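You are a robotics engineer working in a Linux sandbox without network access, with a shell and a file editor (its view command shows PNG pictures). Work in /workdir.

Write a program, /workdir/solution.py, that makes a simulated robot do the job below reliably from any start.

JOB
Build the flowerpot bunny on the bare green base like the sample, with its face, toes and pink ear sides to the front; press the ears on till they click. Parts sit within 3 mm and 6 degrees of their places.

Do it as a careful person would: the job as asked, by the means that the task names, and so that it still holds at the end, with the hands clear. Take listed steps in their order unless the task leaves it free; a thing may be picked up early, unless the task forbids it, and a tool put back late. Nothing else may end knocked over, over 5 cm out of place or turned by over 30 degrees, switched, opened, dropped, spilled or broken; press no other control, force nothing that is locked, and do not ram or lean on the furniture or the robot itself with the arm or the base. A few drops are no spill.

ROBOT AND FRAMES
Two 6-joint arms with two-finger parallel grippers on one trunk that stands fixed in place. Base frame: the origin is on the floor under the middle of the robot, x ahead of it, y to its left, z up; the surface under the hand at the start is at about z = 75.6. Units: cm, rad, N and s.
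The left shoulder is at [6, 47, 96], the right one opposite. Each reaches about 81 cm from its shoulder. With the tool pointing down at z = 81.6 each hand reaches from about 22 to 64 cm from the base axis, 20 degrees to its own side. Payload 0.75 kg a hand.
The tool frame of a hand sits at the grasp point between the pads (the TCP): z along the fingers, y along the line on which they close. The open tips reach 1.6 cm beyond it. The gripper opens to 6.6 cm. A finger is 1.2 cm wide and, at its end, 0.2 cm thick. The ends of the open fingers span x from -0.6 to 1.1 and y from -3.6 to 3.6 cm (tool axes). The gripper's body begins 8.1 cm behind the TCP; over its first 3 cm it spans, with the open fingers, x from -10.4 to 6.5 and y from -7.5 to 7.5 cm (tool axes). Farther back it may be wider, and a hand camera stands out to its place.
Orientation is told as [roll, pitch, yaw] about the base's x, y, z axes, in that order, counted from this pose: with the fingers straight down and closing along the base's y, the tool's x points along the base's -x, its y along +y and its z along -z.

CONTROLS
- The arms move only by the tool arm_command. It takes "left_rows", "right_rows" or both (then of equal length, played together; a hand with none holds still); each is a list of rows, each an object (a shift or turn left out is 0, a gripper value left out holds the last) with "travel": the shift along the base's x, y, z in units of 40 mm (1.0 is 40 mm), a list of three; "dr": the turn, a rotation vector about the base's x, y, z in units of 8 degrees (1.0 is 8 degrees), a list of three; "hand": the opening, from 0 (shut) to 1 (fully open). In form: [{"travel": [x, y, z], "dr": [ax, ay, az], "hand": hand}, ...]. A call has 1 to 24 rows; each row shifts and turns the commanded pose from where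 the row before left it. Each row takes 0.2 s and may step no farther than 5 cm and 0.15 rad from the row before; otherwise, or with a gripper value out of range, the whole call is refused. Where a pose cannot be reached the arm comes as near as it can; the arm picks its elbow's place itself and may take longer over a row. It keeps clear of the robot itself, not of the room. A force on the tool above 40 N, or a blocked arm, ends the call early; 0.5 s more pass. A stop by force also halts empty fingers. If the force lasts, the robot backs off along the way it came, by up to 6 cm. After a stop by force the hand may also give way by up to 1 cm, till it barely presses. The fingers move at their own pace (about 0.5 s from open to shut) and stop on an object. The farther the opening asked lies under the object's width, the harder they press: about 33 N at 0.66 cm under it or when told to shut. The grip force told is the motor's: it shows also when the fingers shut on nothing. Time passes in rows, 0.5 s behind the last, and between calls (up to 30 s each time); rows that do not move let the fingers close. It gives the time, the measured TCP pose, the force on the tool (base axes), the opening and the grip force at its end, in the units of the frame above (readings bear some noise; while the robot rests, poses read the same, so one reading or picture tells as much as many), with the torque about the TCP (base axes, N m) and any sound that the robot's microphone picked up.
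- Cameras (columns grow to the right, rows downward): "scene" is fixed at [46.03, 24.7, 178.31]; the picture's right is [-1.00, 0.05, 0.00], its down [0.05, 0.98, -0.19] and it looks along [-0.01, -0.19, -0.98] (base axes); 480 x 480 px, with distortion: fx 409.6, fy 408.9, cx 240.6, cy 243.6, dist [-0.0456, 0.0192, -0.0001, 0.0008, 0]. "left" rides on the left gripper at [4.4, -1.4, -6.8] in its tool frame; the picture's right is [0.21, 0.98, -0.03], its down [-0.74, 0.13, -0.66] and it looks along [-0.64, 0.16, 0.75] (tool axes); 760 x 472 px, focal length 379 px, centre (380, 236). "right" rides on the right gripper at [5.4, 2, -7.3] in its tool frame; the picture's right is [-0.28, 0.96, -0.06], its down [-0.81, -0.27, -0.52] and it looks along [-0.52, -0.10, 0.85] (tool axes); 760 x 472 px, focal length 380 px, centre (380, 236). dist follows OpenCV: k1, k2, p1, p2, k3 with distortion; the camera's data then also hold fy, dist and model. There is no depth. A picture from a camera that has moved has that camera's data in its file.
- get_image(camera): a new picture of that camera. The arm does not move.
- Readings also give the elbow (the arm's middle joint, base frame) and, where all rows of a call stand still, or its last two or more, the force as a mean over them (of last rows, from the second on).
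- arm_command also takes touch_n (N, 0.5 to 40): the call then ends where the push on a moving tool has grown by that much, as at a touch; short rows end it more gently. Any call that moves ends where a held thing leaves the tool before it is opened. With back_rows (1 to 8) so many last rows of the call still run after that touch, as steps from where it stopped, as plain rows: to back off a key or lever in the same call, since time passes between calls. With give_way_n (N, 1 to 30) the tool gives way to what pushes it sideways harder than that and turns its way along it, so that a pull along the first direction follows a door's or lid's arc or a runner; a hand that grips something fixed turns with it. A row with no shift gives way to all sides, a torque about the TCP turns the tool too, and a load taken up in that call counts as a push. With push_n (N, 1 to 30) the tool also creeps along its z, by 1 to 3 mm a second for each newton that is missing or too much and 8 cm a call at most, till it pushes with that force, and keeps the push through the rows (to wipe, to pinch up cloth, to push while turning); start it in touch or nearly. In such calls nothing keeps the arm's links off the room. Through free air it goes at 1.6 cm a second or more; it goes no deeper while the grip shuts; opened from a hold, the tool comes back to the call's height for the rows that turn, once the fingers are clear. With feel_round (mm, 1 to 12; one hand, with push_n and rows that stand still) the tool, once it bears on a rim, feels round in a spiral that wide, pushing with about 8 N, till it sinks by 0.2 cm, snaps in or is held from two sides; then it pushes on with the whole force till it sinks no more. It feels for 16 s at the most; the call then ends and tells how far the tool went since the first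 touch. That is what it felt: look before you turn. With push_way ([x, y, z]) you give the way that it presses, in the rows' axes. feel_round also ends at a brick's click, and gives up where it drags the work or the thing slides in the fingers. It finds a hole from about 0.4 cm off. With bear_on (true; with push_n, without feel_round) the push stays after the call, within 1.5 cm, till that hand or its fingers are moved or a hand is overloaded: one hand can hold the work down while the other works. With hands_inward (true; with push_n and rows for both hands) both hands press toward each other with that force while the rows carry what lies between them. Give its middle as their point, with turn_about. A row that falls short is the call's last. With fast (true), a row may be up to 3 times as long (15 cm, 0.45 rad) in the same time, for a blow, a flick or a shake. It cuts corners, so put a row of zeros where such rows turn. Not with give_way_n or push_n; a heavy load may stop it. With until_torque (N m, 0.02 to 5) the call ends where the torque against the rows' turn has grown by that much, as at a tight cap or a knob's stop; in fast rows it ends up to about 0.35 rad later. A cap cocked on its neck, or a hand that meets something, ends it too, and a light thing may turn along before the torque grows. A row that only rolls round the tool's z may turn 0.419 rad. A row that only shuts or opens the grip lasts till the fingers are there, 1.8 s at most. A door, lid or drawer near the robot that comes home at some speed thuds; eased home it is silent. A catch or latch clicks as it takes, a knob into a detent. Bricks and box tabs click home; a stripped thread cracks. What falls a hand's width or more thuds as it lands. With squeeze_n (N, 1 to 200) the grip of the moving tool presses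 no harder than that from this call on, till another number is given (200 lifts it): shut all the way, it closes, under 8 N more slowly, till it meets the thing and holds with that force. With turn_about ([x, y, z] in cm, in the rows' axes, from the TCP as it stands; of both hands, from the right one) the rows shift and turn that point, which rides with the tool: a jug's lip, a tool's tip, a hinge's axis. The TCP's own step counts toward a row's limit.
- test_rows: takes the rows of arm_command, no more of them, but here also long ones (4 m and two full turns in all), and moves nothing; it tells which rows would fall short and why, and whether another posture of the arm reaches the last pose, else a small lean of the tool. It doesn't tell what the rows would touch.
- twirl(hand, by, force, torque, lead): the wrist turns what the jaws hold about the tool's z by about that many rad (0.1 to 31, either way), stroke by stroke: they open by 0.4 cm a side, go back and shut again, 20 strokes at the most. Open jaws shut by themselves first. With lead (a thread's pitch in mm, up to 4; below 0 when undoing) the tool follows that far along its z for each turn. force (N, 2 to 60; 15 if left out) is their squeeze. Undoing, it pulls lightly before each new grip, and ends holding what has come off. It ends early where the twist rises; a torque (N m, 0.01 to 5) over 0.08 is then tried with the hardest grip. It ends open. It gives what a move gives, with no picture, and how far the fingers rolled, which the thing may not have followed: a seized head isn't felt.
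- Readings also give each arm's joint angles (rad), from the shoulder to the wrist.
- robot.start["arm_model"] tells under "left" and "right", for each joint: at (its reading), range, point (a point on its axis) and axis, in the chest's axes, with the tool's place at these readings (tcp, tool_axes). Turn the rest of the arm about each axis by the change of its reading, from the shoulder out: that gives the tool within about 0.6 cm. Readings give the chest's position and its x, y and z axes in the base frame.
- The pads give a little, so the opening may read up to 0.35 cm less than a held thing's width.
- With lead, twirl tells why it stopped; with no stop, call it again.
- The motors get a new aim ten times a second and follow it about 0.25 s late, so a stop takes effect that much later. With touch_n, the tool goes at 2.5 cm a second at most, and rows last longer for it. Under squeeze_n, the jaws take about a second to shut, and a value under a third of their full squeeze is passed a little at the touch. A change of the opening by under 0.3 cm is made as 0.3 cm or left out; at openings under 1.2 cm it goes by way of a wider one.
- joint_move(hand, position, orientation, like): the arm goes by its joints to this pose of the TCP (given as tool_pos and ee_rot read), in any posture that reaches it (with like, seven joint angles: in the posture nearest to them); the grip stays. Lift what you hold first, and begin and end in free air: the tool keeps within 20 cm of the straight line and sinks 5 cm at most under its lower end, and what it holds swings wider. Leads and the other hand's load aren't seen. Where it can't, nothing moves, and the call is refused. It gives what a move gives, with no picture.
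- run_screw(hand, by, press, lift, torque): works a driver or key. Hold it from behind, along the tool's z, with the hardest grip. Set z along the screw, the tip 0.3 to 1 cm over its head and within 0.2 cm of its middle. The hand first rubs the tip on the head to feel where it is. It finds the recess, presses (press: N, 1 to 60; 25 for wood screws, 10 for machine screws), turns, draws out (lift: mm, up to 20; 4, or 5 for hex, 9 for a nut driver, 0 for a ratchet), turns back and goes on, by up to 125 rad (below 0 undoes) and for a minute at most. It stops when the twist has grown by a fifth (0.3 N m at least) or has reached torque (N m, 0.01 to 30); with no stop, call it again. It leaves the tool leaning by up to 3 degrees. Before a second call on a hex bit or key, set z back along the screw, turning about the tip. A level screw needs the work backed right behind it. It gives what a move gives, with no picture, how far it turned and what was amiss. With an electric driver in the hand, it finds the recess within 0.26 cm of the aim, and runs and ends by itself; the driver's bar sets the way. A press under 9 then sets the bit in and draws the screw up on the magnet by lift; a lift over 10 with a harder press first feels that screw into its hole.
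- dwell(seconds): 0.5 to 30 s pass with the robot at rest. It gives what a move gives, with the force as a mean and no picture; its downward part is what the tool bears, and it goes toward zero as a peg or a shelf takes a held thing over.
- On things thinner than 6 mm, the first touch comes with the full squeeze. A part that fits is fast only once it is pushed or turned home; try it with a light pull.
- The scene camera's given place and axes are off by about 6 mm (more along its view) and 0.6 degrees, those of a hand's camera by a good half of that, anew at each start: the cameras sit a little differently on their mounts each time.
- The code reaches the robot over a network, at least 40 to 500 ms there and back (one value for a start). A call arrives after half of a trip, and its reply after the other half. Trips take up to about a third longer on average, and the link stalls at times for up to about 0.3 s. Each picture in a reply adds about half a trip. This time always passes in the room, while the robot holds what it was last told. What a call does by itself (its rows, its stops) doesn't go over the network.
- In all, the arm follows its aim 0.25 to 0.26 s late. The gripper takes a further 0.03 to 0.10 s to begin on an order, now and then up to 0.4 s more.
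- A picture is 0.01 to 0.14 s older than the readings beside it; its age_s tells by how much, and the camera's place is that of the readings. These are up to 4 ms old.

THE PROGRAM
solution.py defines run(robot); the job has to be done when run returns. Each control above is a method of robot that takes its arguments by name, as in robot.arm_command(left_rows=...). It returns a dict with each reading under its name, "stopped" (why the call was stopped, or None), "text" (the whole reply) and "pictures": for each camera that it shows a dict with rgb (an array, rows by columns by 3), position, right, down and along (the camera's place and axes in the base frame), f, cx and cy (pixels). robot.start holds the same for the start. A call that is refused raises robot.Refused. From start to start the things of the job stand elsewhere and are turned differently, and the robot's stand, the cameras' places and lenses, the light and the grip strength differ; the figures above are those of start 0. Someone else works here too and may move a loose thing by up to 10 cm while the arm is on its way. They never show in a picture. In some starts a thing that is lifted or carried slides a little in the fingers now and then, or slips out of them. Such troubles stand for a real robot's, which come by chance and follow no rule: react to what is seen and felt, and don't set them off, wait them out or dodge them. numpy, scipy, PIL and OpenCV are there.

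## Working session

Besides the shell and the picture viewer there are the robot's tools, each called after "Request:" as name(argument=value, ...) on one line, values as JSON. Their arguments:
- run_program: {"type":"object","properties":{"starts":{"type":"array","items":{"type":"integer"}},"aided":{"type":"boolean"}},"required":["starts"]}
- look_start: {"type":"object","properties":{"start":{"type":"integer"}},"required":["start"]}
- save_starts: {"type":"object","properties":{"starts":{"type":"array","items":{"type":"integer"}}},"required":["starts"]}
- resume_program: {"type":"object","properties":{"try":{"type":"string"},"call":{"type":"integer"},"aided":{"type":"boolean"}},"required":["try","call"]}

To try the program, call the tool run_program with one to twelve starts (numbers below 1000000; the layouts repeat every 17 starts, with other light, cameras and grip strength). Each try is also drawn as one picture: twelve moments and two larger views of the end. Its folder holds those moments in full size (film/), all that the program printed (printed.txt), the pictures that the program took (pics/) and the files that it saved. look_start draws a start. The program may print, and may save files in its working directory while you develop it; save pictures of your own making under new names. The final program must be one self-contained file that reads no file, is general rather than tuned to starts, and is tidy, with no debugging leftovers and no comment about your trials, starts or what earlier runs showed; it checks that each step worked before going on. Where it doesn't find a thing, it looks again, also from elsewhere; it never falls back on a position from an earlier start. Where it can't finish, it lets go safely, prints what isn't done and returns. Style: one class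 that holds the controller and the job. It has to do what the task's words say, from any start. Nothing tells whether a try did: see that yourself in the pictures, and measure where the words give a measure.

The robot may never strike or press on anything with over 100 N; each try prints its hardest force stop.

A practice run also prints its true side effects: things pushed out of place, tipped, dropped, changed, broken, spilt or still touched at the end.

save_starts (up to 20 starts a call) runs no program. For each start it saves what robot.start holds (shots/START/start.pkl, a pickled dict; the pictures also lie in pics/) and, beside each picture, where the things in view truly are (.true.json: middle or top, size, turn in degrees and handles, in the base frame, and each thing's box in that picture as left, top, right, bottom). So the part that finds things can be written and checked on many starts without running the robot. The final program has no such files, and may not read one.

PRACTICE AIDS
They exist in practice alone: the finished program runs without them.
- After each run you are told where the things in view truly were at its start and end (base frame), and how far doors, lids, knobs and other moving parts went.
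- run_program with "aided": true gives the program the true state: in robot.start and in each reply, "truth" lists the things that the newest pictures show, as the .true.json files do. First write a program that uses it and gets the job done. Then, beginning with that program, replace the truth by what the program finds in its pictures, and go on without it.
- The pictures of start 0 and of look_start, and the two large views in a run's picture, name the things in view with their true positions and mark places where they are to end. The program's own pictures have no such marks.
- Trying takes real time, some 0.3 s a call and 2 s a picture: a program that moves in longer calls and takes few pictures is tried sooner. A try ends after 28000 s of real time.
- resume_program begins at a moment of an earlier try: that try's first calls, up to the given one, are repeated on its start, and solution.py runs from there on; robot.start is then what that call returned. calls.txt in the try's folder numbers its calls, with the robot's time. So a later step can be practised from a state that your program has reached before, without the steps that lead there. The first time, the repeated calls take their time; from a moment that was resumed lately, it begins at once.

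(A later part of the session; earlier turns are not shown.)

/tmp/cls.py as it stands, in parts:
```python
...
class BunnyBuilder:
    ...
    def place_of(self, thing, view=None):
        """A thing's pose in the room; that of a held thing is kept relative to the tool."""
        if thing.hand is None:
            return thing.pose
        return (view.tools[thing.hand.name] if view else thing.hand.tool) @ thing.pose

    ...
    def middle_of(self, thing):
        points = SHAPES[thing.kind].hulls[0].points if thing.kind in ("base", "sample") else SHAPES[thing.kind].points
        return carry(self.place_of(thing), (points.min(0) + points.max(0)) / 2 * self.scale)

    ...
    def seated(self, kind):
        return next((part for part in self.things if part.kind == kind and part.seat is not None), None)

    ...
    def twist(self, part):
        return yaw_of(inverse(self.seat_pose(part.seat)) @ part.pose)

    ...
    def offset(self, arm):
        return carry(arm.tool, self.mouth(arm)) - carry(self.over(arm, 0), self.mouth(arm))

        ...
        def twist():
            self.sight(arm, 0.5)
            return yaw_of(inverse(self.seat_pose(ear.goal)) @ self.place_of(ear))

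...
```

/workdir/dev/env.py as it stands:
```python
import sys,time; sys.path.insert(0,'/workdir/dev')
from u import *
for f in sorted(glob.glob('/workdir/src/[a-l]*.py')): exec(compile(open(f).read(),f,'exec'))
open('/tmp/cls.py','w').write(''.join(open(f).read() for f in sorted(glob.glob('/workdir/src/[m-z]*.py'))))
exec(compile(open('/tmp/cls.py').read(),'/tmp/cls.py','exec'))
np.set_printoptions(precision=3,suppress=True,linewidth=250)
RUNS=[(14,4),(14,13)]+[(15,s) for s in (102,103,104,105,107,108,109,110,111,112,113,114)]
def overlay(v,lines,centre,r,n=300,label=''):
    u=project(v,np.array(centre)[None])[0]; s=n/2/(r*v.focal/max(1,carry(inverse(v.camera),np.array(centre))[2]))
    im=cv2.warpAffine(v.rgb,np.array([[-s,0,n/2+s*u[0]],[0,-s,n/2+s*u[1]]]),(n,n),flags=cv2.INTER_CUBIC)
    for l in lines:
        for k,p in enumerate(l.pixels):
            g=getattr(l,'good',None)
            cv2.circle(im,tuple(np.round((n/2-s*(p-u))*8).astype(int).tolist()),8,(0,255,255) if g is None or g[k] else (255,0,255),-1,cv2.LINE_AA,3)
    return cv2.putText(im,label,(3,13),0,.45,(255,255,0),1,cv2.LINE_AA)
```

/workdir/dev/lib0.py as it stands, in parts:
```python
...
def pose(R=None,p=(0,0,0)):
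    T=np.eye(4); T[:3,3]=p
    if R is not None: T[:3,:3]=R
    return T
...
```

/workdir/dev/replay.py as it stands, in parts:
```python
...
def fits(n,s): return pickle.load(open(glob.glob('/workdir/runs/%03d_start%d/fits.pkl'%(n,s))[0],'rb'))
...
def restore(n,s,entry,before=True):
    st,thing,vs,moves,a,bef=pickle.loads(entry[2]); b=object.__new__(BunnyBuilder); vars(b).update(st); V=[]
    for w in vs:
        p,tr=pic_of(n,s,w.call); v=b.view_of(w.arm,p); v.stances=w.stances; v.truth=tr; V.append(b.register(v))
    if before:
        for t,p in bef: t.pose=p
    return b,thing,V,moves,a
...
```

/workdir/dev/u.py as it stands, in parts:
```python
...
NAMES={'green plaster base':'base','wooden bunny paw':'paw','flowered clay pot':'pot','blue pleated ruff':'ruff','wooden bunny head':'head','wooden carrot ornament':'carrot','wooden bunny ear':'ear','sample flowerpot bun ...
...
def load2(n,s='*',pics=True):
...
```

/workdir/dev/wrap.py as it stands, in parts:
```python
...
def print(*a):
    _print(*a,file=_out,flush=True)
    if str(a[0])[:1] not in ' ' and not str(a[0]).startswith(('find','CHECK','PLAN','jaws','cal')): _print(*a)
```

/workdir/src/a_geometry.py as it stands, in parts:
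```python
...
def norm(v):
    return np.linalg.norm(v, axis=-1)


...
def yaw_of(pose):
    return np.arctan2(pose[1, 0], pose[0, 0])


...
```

```bash
cd /workdir; python3 dev/trace.py 25 ear 133 | cut -c1-150 | head -70
```

```text
start 133
  373 [0.03 0.   1.44 2.   2.  ] base [46.8, -1.5] -93.0
  374 [0.13 0.01 1.44 2.   2.  ] base [46.8, -1.5] -93.0
  378 [0.03 0.1  0.24 2.   2.  ] base [46.8, -1.5] -93.0
  381 [0.03 0.   0.24 2.   2.  ] base [46.8, -1.5] -93.0
  387 [-0.07  0.1   0.24  2.    2.  ] base [46.8, -1.5] -93.0
  393 [0.03 0.1  0.24 2.   2.  ] base [46.8, -1.5] -93.0
  399 [-0.08  0.2   0.24  2.    2.  ] base [46.8, -1.5] -93.0
  402 [0.02 0.2  0.14 1.   2.  ] base [46.8, -1.5] -93.0
  409 [-0.07  0.1   0.14  0.    2.  ] base [46.8, -1.5] -93.0
  476 [-0.07  0.1   0.14  0.    2.  ] [-0.06  0.09  1.44  0.    6.  ] base [46.8, -1.5] -93.0
  483 [-0.04  0.28 -0.12  1.    2.  ] [0.04 0.14 0.58 1.   5.  ] base [46.9, -1.5] -94.0
  487 [ 0.01  0.02  0.14  0.   -1.  ] [0.2  0.29 1.34 2.   3.  ] base [46.9, -1.4] -94.0
  488 [ 0.01  0.02  0.14  0.   -1.  ] [0.2  0.29 1.34 1.   3.  ] base [46.9, -1.4] -94.0
  494 [ 0.01  0.02  0.14  0.   -3.  ] [0.11 0.19 0.24 1.   1.  ] base [46.9, -1.4] -94.0
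  509 [ 0.22 -0.06  0.14  1.   -4.  ] [0.12 0.09 0.34 1.   0.  ] base [46.9, -1.4] -94.0
  512 [ 0.22 -0.06  0.14  1.   -4.  ] [0.22 0.09 0.34 1.   0.  ] base [46.9, -1.4] -94.0
  515 [ 0.13 -0.17  0.14  2.   -3.  ] [ 0.13 -0.01  0.34  1.    0.  ] base [46.9, -1.4] -94.0
  518 [0.11 0.03 0.14 0.   1.  ] [ 0.13 -0.01  0.14  1.    0.  ] base [46.9, -1.4] -94.0
  519 [0.01 0.02 0.14 0.   1.  ] [ 0.13 -0.01  0.14  1.    0.  ] base [46.9, -1.4] -94.0
  521 [0.11 0.13 0.14 1.   1.  ] [0.12 0.09 0.14 1.   0.  ] base [46.9, -1.4] -94.0
  527 [0.1  0.23 0.14 1.   1.  ] [0.12 0.09 0.14 1.   0.  ] base [46.9, -1.4] -94.0
  533 [0.08 0.2  0.   1.   1.  ] [0.13 0.16 0.   1.   1.  ] base [46.9, -1.4] -94.0
  536 [0.06 0.12 0.   1.   2.  ] [0.12 0.05 0.   1.   2.  ] base [47.0, -1.4] -95.0
  549 [0.08 0.15 0.14 0.   3.  ] [ 0.01 -0.04  0.14  0.    2.  ] base [46.9, -1.4] -95.0
  563 [0.07 0.25 0.14 1.   3.  ] [-0.    0.06  0.14  1.    2.  ] base [46.9, -1.4] -95.0
  566 [0.08 0.15 0.24 0.   3.  ] [-0.    0.06  0.24  0.    2.  ] base [46.9, -1.4] -95.0
  569 [0.08 0.15 0.34 0.   3.  ] [ 0.01 -0.04  0.34  0.    2.  ] base [46.9, -1.4] -95.0
  572 [0.06 0.05 0.22 0.   4.  ] [ 0.11 -0.16  0.22  0.    3.  ] base [47.1, -1.4] -96.0
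  578 [-0.    0.11  0.22  0.    8.  ] [ 0.06 -0.2   0.32  1.    7.  ] base [47.3, -1.4] -99.0
  581 [0.1  0.14 0.34 0.   8.  ] [ 0.14 -0.18  0.34  1.    7.  ] base [47.3, -1.3] -99.0
  587 [ 0.06  0.17  0.24  1.   10.  ] [ 0.11 -0.21  0.24  1.    9.  ] base [47.5, -1.3] -101.0
  593 [ 0.06  0.17  0.14  1.   10.  ] [ 0.01 -0.23  0.14  1.    9.  ] base [47.5, -1.3] -101.0
  602 [ 0.05  0.16  0.02  1.   10.  ] [ 0.12 -0.22  0.02  1.    9.  ] base [47.5, -1.3] -101.0
  614 [-0.08  0.27  0.14  0.   10.  ] [-0.02 -0.15  0.14  0.   10.  ] base [47.5, -1.3] -102.0
  671 [0.   0.28 0.02 0.   9.  ] [-0.01 -0.16  0.02  0.    9.  ] base [47.5, -1.3] -102.0
  674 [-0.06  0.17  0.14  0.    9.  ] [-0.02 -0.15  0.14  0.    8.  ] base [47.5, -1.3] -102.0
  677 [-0.09  0.26  0.02  0.    9.  ] [-0.01 -0.16  0.02  0.    9.  ] base [47.5, -1.3] -102.0
  680 [0.   0.28 0.02 0.   9.  ] [-0.01 -0.16  0.02  0.    9.  ] base [47.5, -1.3] -102.0
  683 [0.01 0.29 0.14 0.   9.  ] [-0.02 -0.15  0.14  0.    9.  ] base [47.5, -1.3] -102.0
  692 [-0.01  0.27  0.    0.   10.  ] [-0.   -0.17  0.    0.    9.  ] base [47.6, -1.3] -102.0
  698 [ 0.    0.28  0.02  0.   10.  ] [ 0.08 -0.14  0.02  0.    9.  ] base [47.6, -1.3] -102.0
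  715 [0.06 0.17 0.14 0.   9.  ] [ 0.11 -0.21  0.14  0.    8.  ] base [47.6, -1.3] -101.0
  790 [0.08 0.08 0.14 0.   8.  ] [ 0.11 -0.21  0.14  0.    7.  ] base [47.6, -1.3] -101.0
  855 [0.08 0.08 0.14 0.   9.  ] [ 0.13 -0.31  0.14  0.    8.  ] base [47.6, -1.3] -101.0
  858 [0.08 0.08 0.14 0.   9.  ] [ 0.01 -0.23  0.14  0.    8.  ] base [47.6, -1.3] -101.0
  867 [ 0.03  0.26  0.02  0.   10.  ] [ 0.1  -0.12  0.02  0.    9.  ] base [47.6, -1.3] -101.0
  873 [0.04 0.27 0.14 0.   9.  ] [ 0.09 -0.11  0.14  0.    9.  ] base [47.6, -1.3] -101.0
  879 [-0.01  0.33 -0.12  1.   10.  ] [ 0.1  -0.05 -0.12  0.    9.  ] base [47.6, -1.3] -101.0
  882 [ 0.09  0.35 -0.12  1.   10.  ] [ 0.1  -0.05 -0.12  0.    9.  ] base [47.6, -1.3] -101.0
  888 [-0.    0.35  0.    1.   10.  ] [ 0.09 -0.04  0.    0.    9.  ] base [47.6, -1.3] -101.0
  894 [-0.04  0.35 -0.12  1.   11.  ] [-0.01 -0.09 -0.12  1.   10.  ] base [47.7, -1.4] -102.0
  906 [ 0.04  0.19  0.14  0.   11.  ] [-0.   -0.24  0.14  0.   10.  ] base [47.7, -1.3] -102.0
```

```bash
cd /workdir; grep -n SOUND runs/025_start133/out.txt; cat > /tmp/a.py <<'E'
exec(open('/workdir/dev/env.py').read())
L=load2(25,133,False)
for i,(n,k,r) in enumerate(L):
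    t=r.get('text','')
    if 'click' in t or 'snap' in t or 'heard' in t or 'sound' in t: print(i,n,[l for l in t.split('\n') if 'click' in l or 'snap' in l or 'heard' in l or 'sound' in l])
for i in (517,518): print(i,L[i][0],{k:v for k,v in L[i][2].items() if k not in ('truth','pictures','text')}); print(L[i][2]['text'][:300])
for i in (399,402,515,516,518,519,521): print(i,[t for t in L[i][2].get('truth',[]) if NAMES.get(t['name'])=='ear'])
E
python3 /tmp/a.py; grep -h -B1 -A1 "SOUND" runs/025*/out.txt | grep -v "^--" | cut -c1-100
```

```text
352:  SOUND heard snap
404 arm_command ['heard: snap']
517 arm_command {'stopped': None, 'time': 773.2, 'left_tool_pos': [48.29, -0.17, 91.09], 'left_ee_rot': [-0.014, -0.71, -1.606], 'left_contact_force': [-5.0, 4.9, 6.6], 'left_torque': [0.01, -0.08, 0.08], 'left_grip_width': 0.85, 'left_finger_force': 30.4, 'left_joint angles': [0.67, 0.798, 0.0, 0.99, 0.679, 1.014, -1.211], 'left_elbow': [26.1, 31.09, 112.71], 'right_tool_pos': [37.45, -6.19, 93.38], 'right_ee_rot': [0.734, -0.089, -0.281], 'right_contact_force': [0.3, -0.6, 1.3], 'right_torque': [-0.06, 0.0, 0.13], 'right_grip_width': 6.59, 'right_finger_force': 0.0, 'right_joint angles': [0.819, 0.246, 0.0, 1.869, 0.674, 0.405, 0.524], 'right_elbow': [14.89, -37.5, 123.73], "left joints allow a turn about the tool's z of": [1.745, -4.189], 'chest position': [-0.01, -0.0, 95.99], 'chest axes': [[1.0, 0.0, 0.0001], [0.0, 1.0, 0.0], [-0.0001, 0.0, 1.0]]}
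time: 773.2
left_tool_pos: [48.29, -0.17, 91.09]
left_ee_rot: [-0.014, -0.71, -1.606]
left_contact_force: [-5.0, 4.9, 6.6]
left_torque: [0.01, -0.08, 0.08]
left_grip_width: 0.85
left_finger_force: 30.4
left_joint angles: [0.67, 0.798, 0.0, 0.99, 0.679, 1.014, -1.211]
left_elbow: [26.1, 31.09, 112.71
518 get_image {'stopped': None, 'taken': ''}
taken
399 [{'name': 'wooden bunny ear', 'centre': [48.1, -2.5, 89.4], 'size': [1.8, 1.0, 5.7], 'yaw': -91.0, 'tilt': 2, 'foot_top_z': [86.5, 92.3]}, {'name': 'wooden bunny ear', 'centre': [43.6, -22.1, 79.4], 'size': [1.8, 1.0, 5.7], 'yaw': 26.0, 'tilt': 0, 'foot_top_z': [76.6, 82.3]}]
402 [{'name': 'wooden bunny ear', 'centre': [48.1, -2.6, 89.3], 'size': [1.8, 1.0, 5.7], 'yaw': -91.0, 'tilt': 1, 'foot_top_z': [86.4, 92.2]}, {'name': 'wooden bunny ear', 'centre': [43.6, -22.1, 79.4], 'size': [1.8, 1.0, 5.7], 'yaw': 26.0, 'tilt': 0, 'foot_top_z': [76.6, 82.3]}]
515 [{'name': 'wooden bunny ear', 'centre': [47.8, -2.6, 89.2], 'size': [1.8, 1.0, 5.7], 'yaw': -97.0, 'tilt': 2, 'foot_top_z': [86.4, 92.1]}, {'name': 'wooden bunny ear', 'centre': [48.1, -0.6, 89.4], 'size': [1.8, 1.0, 5.7], 'yaw': -94.0, 'tilt': 1, 'foot_top_z': [86.6, 92.3]}]
516 [{'name': 'wooden bunny ear', 'centre': [47.8, -2.6, 89.2], 'size': [1.8, 1.0, 5.7], 'yaw': -97.0, 'tilt': 2, 'foot_top_z': [86.4, 92.1]}, {'name': 'wooden bunny ear', 'centre': [48.1, -0.6, 89.4], 'size': [1.8, 1.0, 5.7], 'yaw': -94.0, 'tilt': 1, 'foot_top_z': [86.6, 92.3]}]
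518 [{'name': 'wooden bunny ear', 'centre': [48.0, -2.6, 89.2], 'size': [1.8, 1.0, 5.7], 'yaw': -93.0, 'tilt': 0, 'foot_top_z': [86.4, 92.0]}, {'name': 'wooden bunny ear', 'centre': [48.1, -0.6, 89.3], 'size': [1.8, 1.0, 5.7], 'yaw': -94.0, 'tilt': 1, 'foot_top_z': [86.4, 92.1]}]
519 [{'name': 'wooden bunny ear', 'centre': [48.0, -2.5, 89.2], 'size': [1.8, 1.0, 5.7], 'yaw': -93.0, 'tilt': 0, 'foot_top_z': [86.4, 92.1]}, {'name': 'wooden bunny ear', 'centre': [48.1, -0.6, 89.3], 'size': [1.8, 1.0, 5.7], 'yaw': -94.0, 'tilt': 1, 'foot_top_z': [86.4, 92.1]}]
521 [{'name': 'wooden bunny ear', 'centre': [48.1, -2.6, 89.2], 'size': [1.8, 1.0, 5.7], 'yaw': -93.0, 'tilt': 1, 'foot_top_z': [86.4, 92.1]}, {'name': 'wooden bunny ear', 'centre': [48.2, -0.6, 89.2], 'size': [1.8, 1.0, 5.7], 'yaw': -94.0, 'tilt': 1, 'foot_top_z': [86.4, 92.1]}]
  offset [0.04 0.04 0.17] [0.07 0.03 0.13] [-0.2 -0.4  0.8]
  SOUND heard snap
  BEAR 7 [0.028 0.001 0.   ] [ 0.06  -0.027 -0.136] [-5.2, -4.7, 8.5]
  BEAR 7 [-0.038  0.002  0.   ] [-0.034  0.018 -0.031] [0.3, 0.3, 10.0]
  SOUND heard snap
  BEAR 10 [-0.038  0.002  0.   ] [-0.029 -0.006 -0.112] [0.4, 0.4, 12.3]
  offset [ 0.   -0.03  0.13] [-0.02  0.03  0.14] [ 0.3  0.3 -1. ]
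  SOUND heard snap
  BEAR 7 [ 0.013 -0.238  0.   ] [-0.062 -0.186 -0.152] [-3.6, -2.5, 9.9]
  BEAR 16 [ 0.097 -0.416  0.   ] [ 0.022 -0.107 -0.107] [3.1, 3.5, 21.0]
  SOUND heard snap
  BEAR 20 [ 0.097 -0.416  0.   ] [-0.029 -0.113 -0.177] [-2.0, -1.3, 22.6]
  offset [-0.13  0.07  0.06] [-0.05  0.03  0.04] [0.6 0.4 1.9]
  SOUND heard snap
  BEAR 7 [-0.179  0.017  0.   ] [-0.002  0.073 -0.089] [-2.8, 2.1, 9.2]
  BEAR 7 [ 0.238 -0.047  0.   ] [ 0.23  -0.041 -0.077] [3.5, -1.3, 11.7]
  SOUND heard snap
  BEAR 10 [ 0.238 -0.047  0.   ] [ 0.188 -0.001 -0.2  ] [-4.1, 2.9, 14.3]
  offset [ 0.24 -0.07  0.06] [ 0.23 -0.06  0.07] [-0.3 -1.3 -0.2]
  SOUND heard snap
  BEAR 7 [ 0.373 -0.021  0.   ] [ 0.205  0.061 -0.173] [-4.5, -4.5, 9.4]
  offset [ 0.13 -0.06  0.07] [ 0.13 -0.01  0.06] [ 0.3 -0.3 -0.8]
  SOUND heard snap
  BEAR 7 [-0.03  -0.012  0.   ] [ 0.    -0.077 -0.078] [-5.8, 5.4, 11.1]
  BEAR 16 [0. 0. 0.] [ 0.016  0.049 -0.107] [-1.2, 1.1, 19.7]
  SOUND heard snap
  BEAR 20 [0. 0. 0.] [-0.009  0.033 -0.207] [0.1, 0.0, 22.6]
  BEAR 7 [-0.192 -0.048  0.   ] [-0.062  0.004 -0.076] [-3.5, 2.1, 9.5]
  SOUND heard snap
  BEAR 10 [-0.192 -0.048  0.   ] [-0.029  0.026 -0.136] [1.6, -1.8, 13.6]
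  BEAR 7 [-0.047  0.002  0.   ] [-0.04   0.053 -0.013] [-0.8, 1.4, 11.3]
  SOUND heard snap
  BEAR 10 [-0.047  0.002  0.   ] [-0.041  0.081 -0.123] [-4.7, 3.5, 13.3]
  BEAR 16 [-0.026  0.004  0.   ] [-0.004  0.002 -0.176] [-2.4, -0.8, 17.8]
  SOUND heard snap
  BEAR 20 [-0.026  0.004  0.   ] [ 0.044 -0.003 -0.264] [0.2, -2.0, 22.7]
  offset [-0.    0.03  0.1 ] [-0.01  0.01  0.15] [ 0.7  0.2 -1.8]
  SOUND heard snap
  BEAR 7 [-0.314  0.058  0.   ] [-0.116 -0.005 -0.19 ] [-4.1, -3.3, 8.4]
  BEAR 7 [-0.313  0.054  0.   ] [-0.137  0.002 -0.102] [-5.1, -2.8, 8.5]
  SOUND heard snap
  BEAR 10 [-0.313  0.054  0.   ] [-0.115  0.004 -0.172] [-3.3, -1.8, 12.3]
  BEAR 10 [0.176 0.01  0.   ] [ 0.227  0.112 -0.091] [2.0, -0.1, 16.0]
  SOUND heard snap
  BEAR 13 [0.176 0.01  0.   ] [ 0.191  0.121 -0.181] [1.7, 0.9, 19.2]
```

```bash
cd /workdir; cat dev/yaws.py; for s in 131 135; do echo == $s; grep -n "PLAN\|BEAR\|offset\|SOUND\|sits ear\|sits head\| sight\|down" runs/025_start$s/out.txt | sed -n '/PLAN 6/,$p' | cut -d: -f2- | awk '/ sight /{c=$1;next} /offset/{sub(/.*\] \[.*\] \[/,"["); printf "%s %s\n", c, $0; next} {print}' | cut -c1-110; done
```

```text
exec(open('dev/env.py').read())
n,s,a=map(int,sys.argv[1:4]); L=load2(n,s,False); last=None
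for i in range(a,len(L)):
    T=L[i][2].get('truth')
    if not T or L[i][0]!='get_image': continue
    B=[t for t in T if NAMES.get(t['name'])=='base']
    if not B: continue
    F=inverse(thing_of(B[0])) if 0 else inverse(shift([*B[0]['centre'][:2],B[0]['foot_top_z'][0]])@about(Z,np.radians(B[0]['yaw'])))
    o=' '.join('%s %s y%.0f t%s |'%(NAMES[t['name']],carry(F,t['centre']).round(1),(t['yaw']-B[0]['yaw']+180)%360-180,t.get('tilt',0)) for t in T if NAMES.get(t['name']) in('head','ear') and norm(carry(F,t['centre'])[:2])<4)
    if o!=last: print(i,B[0]['yaw'],o)
    last=o
== 131
PLAN 6 ear right 1.84
PLAN 6 ear left 0.16
416 [-0.6 -0.1 -0.2]
419 [-0.  -0.3 -0.5]
  down [ 0.12 -0.06 -0.18] [-9.6, 6.8, 1.8]
424 [-0.1  0.   2.6]
429 [-0.4  0.1 -0.1]
  down [-0.05  0.01 -0.73] [-9.8, 5.3, 1.1]
434 [0.3 0.1 2. ]
  BEAR 0 [-0.036  0.003  0.   ] [ 0.03  -0.02   0.011] [7.3, -4.0, 3.5]
437 [ 0.3 -0.1  2. ]
  BEAR 0 [-0.073  0.007  0.   ] [ 0.042 -0.021  0.021] [5.3, -3.0, 1.0]
440 [ 0.2 -0.1  1.6]
  BEAR 0 [-0.105  0.01   0.   ] [ 0.043 -0.032  0.021] [5.3, -2.9, 2.1]
443 [ 0.2 -0.2  1.6]
  BEAR 0 [-0.138  0.013  0.   ] [ 0.041 -0.025  0.011] [9.4, -5.1, 2.5]
446 [ 0.2 -0.2  2.4]
  BEAR 0 [-0.179  0.017  0.   ] [ 0.042 -0.036  0.011] [9.4, -6.5, 3.4]
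449 [-0.  -0.4  1.6]
  BEAR 4 [-0.179  0.017  0.   ] [-0.077  0.059  0.021] [-4.0, 2.6, 6.5]
452 [0.6 0.4 1.9]
  SOUND heard snap
  BEAR 7 [-0.179  0.017  0.   ] [-0.002  0.073 -0.089] [-2.8, 2.1, 9.2]
  BEAR 0 [-0.  0.  0.] [ 0.021 -0.022  0.02 ] [6.8, -4.5, 1.3]
  sits ear 0.57 [-0.01 -0.05 -0.05 -0.    0.  ] twist 1.9
PLAN 7 ear left 3.22
PLAN 7 ear left 1.39
500 [-0.1 -1.   1. ]
503 [-0.5 -0.9 -0.1]
  down [ 0.13 -0.01 -0.6 ] [-3.7, 1.8, 0.2]
508 [0.4 0.1 5. ]
  BEAR 0 [ 0.073 -0.016  0.   ] [-0.026  0.058 -0.032] [-4.5, 2.1, -1.1]
511 [ 0.4 -0.1  3.9]
  BEAR 0 [ 0.133 -0.027  0.   ] [0.021 0.022 0.1  ] [-6.2, 3.2, -1.3]
514 [0.5 0.1 4.5]
  BEAR 0 [ 0.201 -0.041  0.   ] [ 0.261 -0.035  0.131] [-1.0, 1.6, -0.5]
517 [ 0.3 -0.2  1.9]
  BEAR 0 [ 0.238 -0.047  0.   ] [ 0.275 -0.035  0.131] [-0.7, 0.7, 0.3]
520 [ 0.  -1.9 -0.2]
  BEAR 4 [ 0.238 -0.047  0.   ] [ 0.267 -0.051 -0.027] [0.5, -0.9, 5.5]
523 [ 0.2 -1.7 -1.5]
  BEAR 7 [ 0.238 -0.047  0.   ] [ 0.23  -0.041 -0.077] [3.5, -1.3, 11.7]
  SOUND heard snap
  BEAR 10 [ 0.238 -0.047  0.   ] [ 0.188 -0.001 -0.2  ] [-4.1, 2.9, 14.3]
  BEAR 0 [ 0. -0.  0.] [-0.007 -0.001  0.021] [8.5, -4.3, 2.9]
  sits ear 0.43 [ 0.05 -0.05  0.01 -0.01 -0.  ] twist -4.7
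  sits head 0.70 [ 0.1   0.02 -0.01  0.   -0.  ] twist 0.3
  sits ear 0.56 [-0.01 -0.02  0.07  0.01 -0.  ] twist 1.6
  sits ear 0.52 [ 0.06  0.02  0.07 -0.   -0.  ] twist -4.3
== 135
PLAN 6 ear left 0.15
378 [-0.2  0.4 -3.5]
381 [ 2.5 -2.  -1.5]
  down [ 0.04 -0.03 -0.68] [8.4, -4.6, -0.9]
386 [0.  0.5 4.7]
  BEAR 0 [ 0.069 -0.005  0.   ] [ 0.051 -0.07   0.042] [0.7, -0.6, -0.6]
389 [-0.9 -1.   4.1]
  BEAR 0 [ 0.134 -0.007  0.   ] [ 0.025 -0.046  0.041] [-0.4, 1.0, -1.1]
392 [-0.7 -1.   3.2]
  BEAR 0 [ 0.188 -0.009  0.   ] [-0.033 -0.031  0.019] [-4.2, 2.6, -1.6]
395 [-0.2 -0.5  2.9]
  BEAR 0 [ 0.236 -0.011  0.   ] [ 0.159 -0.12   0.037] [3.2, -1.6, 0.0]
398 [-1.3 -2.5  1.1]
  BEAR 4 [ 0.236 -0.011  0.   ] [ 0.156 -0.034 -0.035] [-5.0, 3.2, 7.6]
401 [-0.8 -1.3 -4. ]
  BEAR 0 [ 0.236 -0.011  0.   ] [ 0.141 -0.049 -0.026] [-0.3, 0.9, 1.3]
404 [-0.6 -1.  -4.1]
  BEAR 0 [ 0.171 -0.016  0.   ] [ 0.141 -0.049 -0.026] [1.1, -0.5, 1.4]
407 [-0.7 -1.1 -4.2]
  BEAR 0 [ 0.105 -0.023  0.   ] [ 0.154 -0.051 -0.025] [5.5, -3.5, 1.7]
410 [-0.6 -1.2 -3.9]
  BEAR 0 [ 0.043 -0.028  0.   ] [ 0.038 -0.01   0.011] [0.4, -0.6, 0.5]
413 [-0.7 -0.9 -4.1]
  BEAR 0 [-0.021 -0.034  0.   ] [ 0.085 -0.034  0.002] [6.6, -3.9, 1.0]
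416 [-0.5 -1.  -4.3]
  BEAR 0 [-0.088 -0.04   0.   ] [ 0.024  0.029 -0.011] [-0.3, 0.4, -1.5]
419 [-0.2 -0.7 -3.6]
  BEAR 0 [-0.146 -0.045  0.   ] [ 0.024  0.04  -0.011] [2.3, -1.3, 1.8]
422 [-0.5 -0.7 -2.6]
  BEAR 0 [-0.192 -0.048  0.   ] [-0.052  0.062 -0.004] [-0.1, 0.8, -0.4]
425 [-0.6 -0.5 -0.6]
  BEAR 4 [-0.192 -0.048  0.   ] [-0.054  0.063 -0.034] [-0.9, 0.6, 6.5]
428 [-0.5 -0.6  0.6]
  BEAR 7 [-0.192 -0.048  0.   ] [-0.062  0.004 -0.076] [-3.5, 2.1, 9.5]
  SOUND heard snap
  BEAR 10 [-0.192 -0.048  0.   ] [-0.029  0.026 -0.136] [1.6, -1.8, 13.6]
  BEAR 0 [-0. -0.  0.] [ 0.031 -0.022  0.022] [6.2, -3.7, 2.0]
  sits ear 0.44 [ 0.02 -0.03  0.04 -0.01  0.  ] twist 3.8
PLAN 7 ear right 1.85
PLAN 7 ear left 0.4
478 [-1.4  0.3 -1.9]
481 [ 1.7 -0.1  1.1]
  down [ 0.1  -0.02 -0.61] [-7.1, 5.0, 0.9]
485 [0.6 0.2 2.9]
  BEAR 0 [-0.047  0.002  0.   ] [-0.138  0.069  0.046] [-4.4, 1.7, -1.9]
488 [0.5 0.7 0.8]
  BEAR 4 [-0.047  0.002  0.   ] [-0.039  0.052  0.007] [-4.5, 2.2, 6.0]
491 [0.9 0.4 1.5]
  BEAR 7 [-0.047  0.002  0.   ] [-0.04   0.053 -0.013] [-0.8, 1.4, 11.3]
  SOUND heard snap
  BEAR 10 [-0.047  0.002  0.   ] [-0.041  0.081 -0.123] [-4.7, 3.5, 13.3]
  BEAR 0 [-0.  0.  0.] [-0.012  0.021  0.029] [-4.2, 1.3, -2.3]
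  sits ear 0.46 [ 0.07 -0.01  0.    0.   -0.01] twist 4.3
PLAN in seat head 1.5 0.3
  sits head 0.40 [-0.04  0.03 -0.01 -0.01 -0.01] twist 0.3
  sits head 0.45 [-0.04  0.02 -0.01 -0.   -0.  ] twist -2.0
  sits head 0.46 [-0.04  0.02  0.   -0.01 -0.  ] twist -2.1
  sits head 0.59 [-0.05 -0.    0.03 -0.01  0.  ] twist -1.8
  sits head 0.60 [-0.06 -0.01 -0.02 -0.01 -0.  ] twist -2.4
  sits ear 0.49 [ 0.03 -0.01  0.04  0.    0.  ] twist 2.9
  sits ear 0.41 [ 0.04 -0.01  0.04 -0.01 -0.01] twist 3.2
```

```bash
cd /workdir; cat > /tmp/a.py <<'E'
exec(open('/workdir/dev/env.py').read()); import re
def rel(r,near):
    T=r.get('truth') or []; H=[t for t in T if NAMES.get(t['name'])=='head']; E=[t for t in T if NAMES.get(t['name'])=='ear']
    if not H or not E: return None
    e=min(E,key=lambda t:norm(np.array(t['centre'])-near)); return (e['yaw']-H[0]['yaw']+180)%360-180,H[0]['yaw'],e['yaw'],e.get('tilt',0),H[0].get('tilt',0)
for n,s in [(25,s) for s in (128,129,131,133,134,135,136,143)]:
    L=load2(n,s,False); txt=open('runs/%03d_start%d/out.txt'%(n,s)).read()
    M={int(a):b for a,b in re.findall(r'  (\d+) sight ear.*\n  offset \[.*\] \[.*\] (\[.*\])',txt)}
    for i,(nm,k,r) in enumerate(L):
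        if 'snap' in str(r.get('heard')):
            arm=list(k)[0].split('_')[0]; near=np.array(r[arm+'_tool_pos'])
            a=max(j for j in range(i) if L[j][0]=='get_image'); z=min(j for j in range(i,len(L)) if L[j][0]=='get_image')
            print(s,i,i-a,'measured',M.get(a),'true before',rel(L[a][2],near),'after',rel(L[z+1][2],near),np.round(r[arm+'_ee_rot'],1))
E
python3 /tmp/a.py
```

```text
128 368 1 measured [-0.2 -0.4  0.8] true before (-1.0, -91.0, -92.0, 1, 0) after (-1.0, -90.0, -91.0, 0, 0) [-0.   0.5 -1.6]
128 409 2 measured [ 1.1  0.2 -0.3] true before (-1.0, -91.0, -92.0, 1, 1) after (-1.0, -91.0, -92.0, 0, 0) [ 0.  -0.8  1.6]
129 492 1 measured [ 0.3  0.3 -1. ] true before (-2.0, -172.0, -174.0, 1, 0) after (-2.0, -172.0, -174.0, 0, 0) [0.  0.  0.1]
129 564 5 measured [-1.2 -1.6  1.9] true before (1.0, -169.0, -168.0, 1, 0) after (2.0, -169.0, -167.0, 0, 0) [ 0.  -0.4  0.2]
131 453 1 measured [0.6 0.4 1.9] true before (2.0, 84.0, 86.0, 1, 1) after (2.0, 84.0, 86.0, 0, 0) [ 0.  -0.3 -1.7]
131 525 2 measured [ 0.2 -1.7 -1.5] true before (-6.0, 89.0, 83.0, 1, 2) after (-5.0, 88.0, 83.0, 0, 0) [0.  0.5 1.4]
133 404 1 measured [-0.3 -1.3 -0.2] true before (-1.0, -90.0, -91.0, 1, 0) after (-1.0, -90.0, -91.0, 0, 0) [-0.   0.5 -1.6]
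134 476 1 measured [ 0.3 -0.3 -0.8] true before (1.0, -69.0, -68.0, 1, 2) after (1.0, -69.0, -68.0, 0, 0) [-0.1  0.5  1.8]
134 625 5 measured [ 0.6  0.2 -1.2] true before (-1.0, -69.0, -70.0, 0, 0) after (-1.0, -69.0, -70.0, 0, 0) [ 0.1 -0.5 -1.3]
135 430 2 measured [-0.5 -0.6  0.6] true before (4.0, -89.0, -85.0, 1, 0) after (4.0, -89.0, -85.0, 0, 0) [0.1 0.4 1.7]
135 493 2 measured [0.9 0.4 1.5] true before (3.0, -91.0, -88.0, 1, 0) after (3.0, -91.0, -88.0, 0, 0) [-0.  -0.5 -1.5]
136 463 5 measured [ 0.1 -0.2  0.7] true before (0.0, -99.0, -99.0, 2, 0) after (0.0, -99.0, -99.0, 0, 0) [ 0.   0.8 -1.8]
136 517 1 measured [ 0.7  0.2 -1.8] true before (0.0, -98.0, -98.0, 0, 0) after (0.0, -98.0, -98.0, 0, 0) [-0.1 -0.9  1.4]
143 374 2 measured [-0.2  0.9  0.2] true before (0.0, -100.0, -100.0, 2, 0) after (0.0, -100.0, -100.0, 0, 0) [ 0.   0.5 -1.7]
143 440 3 measured [-0.6 -1.5  3. ] true before (4.0, -104.0, -100.0, 1, 1) after (4.0, -104.0, -100.0, 0, 0) [-0.  -0.6  1.4]
```

```bash
cd /workdir; cat > dev/twist.py <<'E'
exec(open('/workdir/dev/env.py').read()); exec(open('/workdir/dev/replay.py').read())
import io,contextlib
W=lambda a:(a+180)%360-180
def cases(runs,every=1):
    for n,s in runs:
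        F=[e for e in fits(n,s) if e[1]=='sight']; k=0
        for e in F:
            st,thing,*_=pickle.loads(e[2])
            if thing.kind!='ear' or (s==133 and e[0]>530): continue
            b=object.__new__(BunnyBuilder); vars(b).update(st)
            if b.offset(thing.hand)[2]>.35: continue
            k+=1
            if k%every==0: yield n,s,e
def truth(b,ear,V):
    T=V[1].truth+V[0].truth; g=lambda k:[t for t in T if NAMES.get(t['name'])==k]
    e=min(g('ear'),key=lambda t:norm(t['centre']-b.middle_of(ear)-(g('head')[0]['centre']-b.middle_of(b.seated('head')))))
    return np.array([g('base')[0]['yaw'],g('head')[0]['yaw'],e['yaw']])
def est(b,ear): return np.degrees([yaw_of(b.things[0].pose),yaw_of(b.seated('head').pose),yaw_of(b.place_of(ear))])
if sys.argv[0].endswith('twist.py'):
  for n,s,e in cases([(25,s) for s in (128,129,131,133,134,135,136,143)],2):
    b,ear,V,moves,a=restore(n,s,e,False); t=truth(b,ear,V); d=W(est(b,ear)-t)
    eye=V[1].camera[:3,3]-b.middle_of(b.seated('head'))
    print(s,e[0],'err base,head,ear',d.round(1),'twist err %.1f'%(d[2]-d[1]),'true twist',W(t[2]-t[1]),'head',W(t[1]-t[0]),'eye',(eye@b.things[0].pose[:3,:3]).round(0))
E
OMP_NUM_THREADS=1 python3 dev/twist.py
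```

```text
128 364 err base,head,ear [0.9 0.9 1.8] twist err 0.9 true twist 0.0 head -1.0 eye [ -4. -15.  15.]
128 401 err base,head,ear [1.  0.1 3.3] twist err 3.2 true twist -1.0 head -1.0 eye [ -8. -12.  13.]
128 407 err base,head,ear [1.  0.4 1.1] twist err 0.7 true twist -1.0 head -1.0 eye [ -8. -12.  13.]
129 473 err base,head,ear [ 0.  -0.4  0.9] twist err 1.3 true twist 1.0 head -1.0 eye [  3. -26.  17.]
129 479 err base,head,ear [-0.   0.   0.9] twist err 0.8 true twist 1.0 head -1.0 eye [  3. -26.  17.]
129 485 err base,head,ear [ 0.  -0.1  1.2] twist err 1.3 true twist 1.0 head -1.0 eye [  2. -26.  17.]
129 491 err base,head,ear [-0.   0.1  1.1] twist err 1.0 true twist -2.0 head 2.0 eye [  3. -26.  17.]
129 535 err base,head,ear [ 0.7 -0.3 -3.3] twist err -3.0 true twist -1.0 head 7.0 eye [ -4. -28.  18.]
129 541 err base,head,ear [ 0.7 -0.  -1.5] twist err -1.5 true twist -1.0 head 7.0 eye [ -4. -28.  18.]
129 547 err base,head,ear [ 0.7 -0.2 -1.7] twist err -1.5 true twist -1.0 head 7.0 eye [ -4. -28.  18.]
129 553 err base,head,ear [ 0.7 -0.  -2.2] twist err -2.1 true twist 0.0 head 6.0 eye [ -4. -28.  18.]
129 559 err base,head,ear [ 0.6 -0.4  0.5] twist err 0.9 true twist 1.0 head 5.0 eye [ -4. -28.  18.]
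131 437 err base,head,ear [0.1 0.3 0.3] twist err -0.0 true twist 2.0 head -4.0 eye [-13.  21.  16.]
131 443 err base,head,ear [0.1 0.5 0.1] twist err -0.4 true twist 2.0 head -4.0 eye [-13.  21.  16.]
131 449 err base,head,ear [0.3 0.5 0.2] twist err -0.4 true twist 2.0 head -4.0 eye [-13.  21.  16.]
131 508 err base,head,ear [-0.3 -1.4 -0.4] twist err 1.0 true twist 4.0 head -9.0 eye [-9. 17. 13.]
131 514 err base,head,ear [-0.1 -1.  -0.5] twist err 0.5 true twist 4.0 head -9.0 eye [-9. 17. 13.]
131 520 err base,head,ear [-0.4 -5.1 -0.3] twist err 4.8 true twist -5.0 head 0.0 eye [-9. 17. 13.]
133 382 err base,head,ear [ 1.  -0.1  0.8] twist err 0.9 true twist 3.0 head -1.0 eye [ -6. -22.  20.]
133 388 err base,head,ear [1.2 0.4 0.9] twist err 0.5 true twist 3.0 head -1.0 eye [ -6. -22.  20.]
133 394 err base,head,ear [ 1.6 -0.5  1.2] twist err 1.6 true twist 1.0 head 1.0 eye [ -6. -22.  20.]
133 400 err base,head,ear [ 1.7 -0.3  1.1] twist err 1.4 true twist -1.0 head 3.0 eye [ -6. -22.  20.]
133 495 err base,head,ear [0.2 0.7 0.1] twist err -0.5 true twist 3.0 head -2.0 eye [  8. -17.  14.]
133 501 err base,head,ear [0.2 0.7 0.9] twist err 0.2 true twist 3.0 head -3.0 eye [  8. -17.  14.]
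133 507 err base,head,ear [0.1 0.6 0.8] twist err 0.2 true twist 3.0 head -3.0 eye [  8. -17.  14.]
133 513 err base,head,ear [0.1 0.6 0.8] twist err 0.2 true twist 3.0 head -3.0 eye [  8. -17.  14.]
133 519 err base,head,ear [ 0.1  0.6 -1.1] twist err -1.7 true twist -2.0 head 2.0 eye [  8. -17.  14.]
133 525 err base,head,ear [ 0.3  0.  -0.6] twist err -0.7 true twist -3.0 head 3.0 eye [  8. -17.  14.]
134 472 err base,head,ear [-0.3 -0.6 -1.9] twist err -1.3 true twist 1.0 head 1.0 eye [ 10. -21.  15.]
134 617 err base,head,ear [ 0.1 -0.5 -0.2] twist err 0.2 true twist -1.0 head 2.0 eye [  5. -18.  14.]
135 389 err base,head,ear [ 1.  -0.9 -2.7] twist err -1.9 true twist 6.0 head 1.0 eye [ 12. -19.  18.]
135 395 err base,head,ear [ 1.1 -0.1 -3.3] twist err -3.1 true twist 6.0 head 1.0 eye [ 12. -19.  18.]
135 401 err base,head,ear [ 1.1 -0.1 -3.1] twist err -3.0 true twist -1.0 head 8.0 eye [ 12. -19.  18.]
135 407 err base,head,ear [ 1.1 -1.  -3.1] twist err -2.2 true twist -2.0 head 9.0 eye [ 12. -19.  18.]
135 413 err base,head,ear [ 1.1 -0.  -3.1] twist err -3.1 true twist -1.0 head 8.0 eye [ 12. -19.  18.]
135 419 err base,head,ear [ 1.1 -0.5 -4.1] twist err -3.6 true twist 0.0 head 8.0 eye [ 12. -19.  18.]
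135 425 err base,head,ear [ 1.  -0.6 -4.3] twist err -3.6 true twist 3.0 head 5.0 eye [ 13. -19.  18.]
135 485 err base,head,ear [ 0.7 -0.6 -1.7] twist err -1.1 true twist 4.0 head 1.0 eye [ 10. -13.  14.]
135 491 err base,head,ear [ 0.9 -0.3 -1.8] twist err -1.5 true twist 3.0 head 2.0 eye [ 10. -13.  14.]
136 455 err base,head,ear [-1.  -0.8 -1.2] twist err -0.4 true twist 0.0 head 1.0 eye [ -4. -21.  15.]
136 498 err base,head,ear [-1.1 -1.1 -0.4] twist err 0.7 true twist 2.0 head -1.0 eye [ -6. -16.  12.]
136 504 err base,head,ear [-1.2 -1.3  2.2] twist err 3.5 true twist 1.0 head 0.0 eye [ -6. -16.  12.]
136 510 err base,head,ear [-1.3 -0.9  3.5] twist err 4.3 true twist 0.0 head 1.0 eye [ -6. -16.  12.]
136 516 err base,head,ear [-1.4 -0.7 -1.5] twist err -0.8 true twist -1.0 head 2.0 eye [ -6. -16.  12.]
143 354 err base,head,ear [-0.7 -0.9 -0.5] twist err 0.4 true twist -5.0 head 4.0 eye [ -8. -18.  15.]
143 372 err base,head,ear [-0.8 -0.5 -0.4] twist err 0.2 true twist 0.0 head -1.0 eye [ -8. -18.  15.]
143 410 err base,head,ear [-0.7 -0.3  3.9] twist err 4.2 true twist 1.0 head -2.0 eye [ -9. -19.  14.]
143 416 err base,head,ear [-0.5 -0.  -0.2] twist err -0.1 true twist -4.0 head 3.0 eye [ -9. -19.  14.]
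143 422 err base,head,ear [-0.3 -0.2  0.1] twist err 0.3 true twist -5.0 head 4.0 eye [ -9. -19.  14.]
143 428 err base,head,ear [-0.2  0.   0.2] twist err 0.2 true twist -4.0 head 3.0 eye [ -9. -19.  14.]
143 434 err base,head,ear [0.  0.1 0.4] twist err 0.3 true twist 0.0 head -1.0 eye [ -9. -19.  14.]
```

```bash
cd /workdir; cat > /tmp/a.py <<'E'
exec(open('/workdir/dev/twist.py').read())
for n,s,e in cases([(25,s) for s in (128,129,131,133,134,135,136,143)],3):
    b,ear,V,moves,a=restore(n,s,e,False); t=truth(b,ear,V); d=W(est(b,ear)-t)
    y=ear.hand.tool[:3,1]; ty=(np.degrees(np.arctan2(y[1],y[0]))-90-t[2]+90)%180-90
    print(s,e[0],'err base,head,ear',d.round(1),'tool-based %.1f'%ty,'ear y in tool',np.degrees(ear.pose[[0,2],1]).round(1),'tool y rise %.1f'%np.degrees(y[2]),b.offset(ear.hand).round(2))
E
OMP_NUM_THREADS=1 python3 /tmp/a.py; R=6 N=450 C=4 OMP_NUM_THREADS=1 python3 dev/see.py "[(25,131,[520])]"
```

```text
128 367 err base,head,ear [1.  1.  2.8] tool-based 1.3 ear y in tool [1.2 0.9] tool y rise 0.1 [0.07 0.03 0.13]
128 407 err base,head,ear [1.  0.4 1.1] tool-based 1.1 ear y in tool [-0.3 -0.3] tool y rise 1.4 [-0.02  0.03  0.14]
129 476 err base,head,ear [-0.  -0.1  1.1] tool-based -0.2 ear y in tool [-1.3  0. ] tool y rise -0.0 [-0.06  0.01  0.18]
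129 485 err base,head,ear [ 0.  -0.1  1.2] tool-based -0.2 ear y in tool [-1.4  0.1] tool y rise -0.0 [-0.05  0.01  0.16]
129 532 err base,head,ear [ 0.6 -0.5 -3.8] tool-based -0.2 ear y in tool [ 3.3 -1.1] tool y rise 0.9 [-0.04  0.01  0.25]
129 541 err base,head,ear [ 0.7 -0.  -1.5] tool-based -0.3 ear y in tool [ 1.2 -0.3] tool y rise 0.9 [-0.01  0.04  0.27]
129 550 err base,head,ear [ 0.7 -0.2 -1.9] tool-based -0.1 ear y in tool [ 1.7 -0.6] tool y rise 0.6 [0.03 0.02 0.29]
129 559 err base,head,ear [ 0.6 -0.4  0.5] tool-based 0.1 ear y in tool [-0.9 -1.5] tool y rise 0.2 [ 0.03 -0.17  0.22]
131 440 err base,head,ear [0.1 0.5 0.1] tool-based -0.0 ear y in tool [-0.2 -0.2] tool y rise 0.5 [-0.02  0.    0.02]
131 449 err base,head,ear [0.3 0.5 0.2] tool-based 0.1 ear y in tool [-0.1 -0.1] tool y rise 0.6 [-0.01 -0.02  0.05]
131 511 err base,head,ear [-0.2 -0.8 -0.9] tool-based -0.3 ear y in tool [-1.2  0.8] tool y rise 1.5 [0.16 0.08 0.13]
131 520 err base,head,ear [-0.4 -5.1 -0.3] tool-based -0.1 ear y in tool [-0.8  0.9] tool y rise 0.8 [ 0.27 -0.01  0.24]
133 385 err base,head,ear [1.  0.3 1. ] tool-based 0.6 ear y in tool [ 1.  -0.8] tool y rise -0.7 [ 0.17 -0.07  0.16]
133 394 err base,head,ear [ 1.6 -0.5  1.2] tool-based 0.5 ear y in tool [ 1.3 -0.7] tool y rise -0.4 [ 0.21 -0.05  0.18]
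133 403 err base,head,ear [1.6 0.1 0.9] tool-based 0.4 ear y in tool [ 1.  -0.7] tool y rise -0.1 [ 0.23 -0.06  0.07]
133 501 err base,head,ear [0.2 0.7 0.9] tool-based 1.0 ear y in tool [-0.4 -0.3] tool y rise -0.3 [ 0.07 -0.01  0.21]
133 510 err base,head,ear [0.1 0.7 0.9] tool-based 0.9 ear y in tool [-0.3 -0.3] tool y rise -0.5 [ 0.01 -0.02  0.19]
133 519 err base,head,ear [ 0.1  0.6 -1.1] tool-based 0.6 ear y in tool [-1.7  0.7] tool y rise -1.0 [-0.04 -0.01  0.12]
133 528 err base,head,ear [ 0.2 -0.  -0.6] tool-based 0.9 ear y in tool [-1.6  0.5] tool y rise -1.1 [-0.04  0.01  0.01]
134 475 err base,head,ear [-0.2  0.1 -1.7] tool-based 0.0 ear y in tool [1.8 0.3] tool y rise 0.2 [ 0.13 -0.01  0.06]
135 392 err base,head,ear [ 1.  -0.2 -2.9] tool-based -0.3 ear y in tool [ 3.1 -0.7] tool y rise 0.9 [0.18 0.05 0.12]
135 401 err base,head,ear [ 1.1 -0.1 -3.1] tool-based -0.2 ear y in tool [ 3.3 -0.5] tool y rise 0.6 [0.21 0.06 0.04]
135 410 err base,head,ear [ 1.1 -1.1 -3. ] tool-based -0.2 ear y in tool [ 3.3 -0.6] tool y rise 0.7 [0.21 0.07 0.04]
135 419 err base,head,ear [ 1.1 -0.5 -4.1] tool-based -1.1 ear y in tool [ 3.5 -0.5] tool y rise 1.1 [0.1  0.1  0.09]
135 428 err base,head,ear [ 0.4 -0.9 -4.3] tool-based -1.1 ear y in tool [ 3.7 -0.6] tool y rise 1.4 [0.12 0.1  0.05]
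135 491 err base,head,ear [ 0.9 -0.3 -1.8] tool-based -0.5 ear y in tool [-1.2  0.5] tool y rise -0.5 [ 0.   -0.02  0.12]
136 458 err base,head,ear [-1.  -1.9 -1.2] tool-based -1.1 ear y in tool [ 0.9 -1.3] tool y rise -1.3 [ 0.09 -0.02  0.16]
136 504 err base,head,ear [-1.2 -1.3  2.2] tool-based -0.9 ear y in tool [-1.6  2.6] tool y rise -0.0 [-0.    0.04  0.18]
136 513 err base,head,ear [-1.4 -0.6 -1.9] tool-based -0.7 ear y in tool [ 1.2 -0.6] tool y rise 0.2 [-0.04  0.03  0.2 ]
143 357 err base,head,ear [-0.8 -0.9 -0.6] tool-based -0.3 ear y in tool [-0.9  1. ] tool y rise 1.4 [-0.12  0.09  0.27]
143 410 err base,head,ear [-0.7 -0.3  3.9] tool-based -0.1 ear y in tool [-3.9  1.3] tool y rise -0.2 [ 0.01 -0.08  0.16]
143 419 err base,head,ear [-0.3 -0.2  0. ] tool-based -0.0 ear y in tool [-0.2 -0.3] tool y rise -0.1 [ 0.04 -0.09  0.24]
143 428 err base,head,ear [-0.2  0.   0.2] tool-based -0.4 ear y in tool [-0.7 -0. ] tool y rise -0.2 [ 0.03 -0.08  0.25]
143 437 err base,head,ear [ 0.1 -0.  -1.1] tool-based -0.1 ear y in tool [ 0.3 -1.3] tool y rise -0.7 [ 0.09 -0.1   0.17]
```

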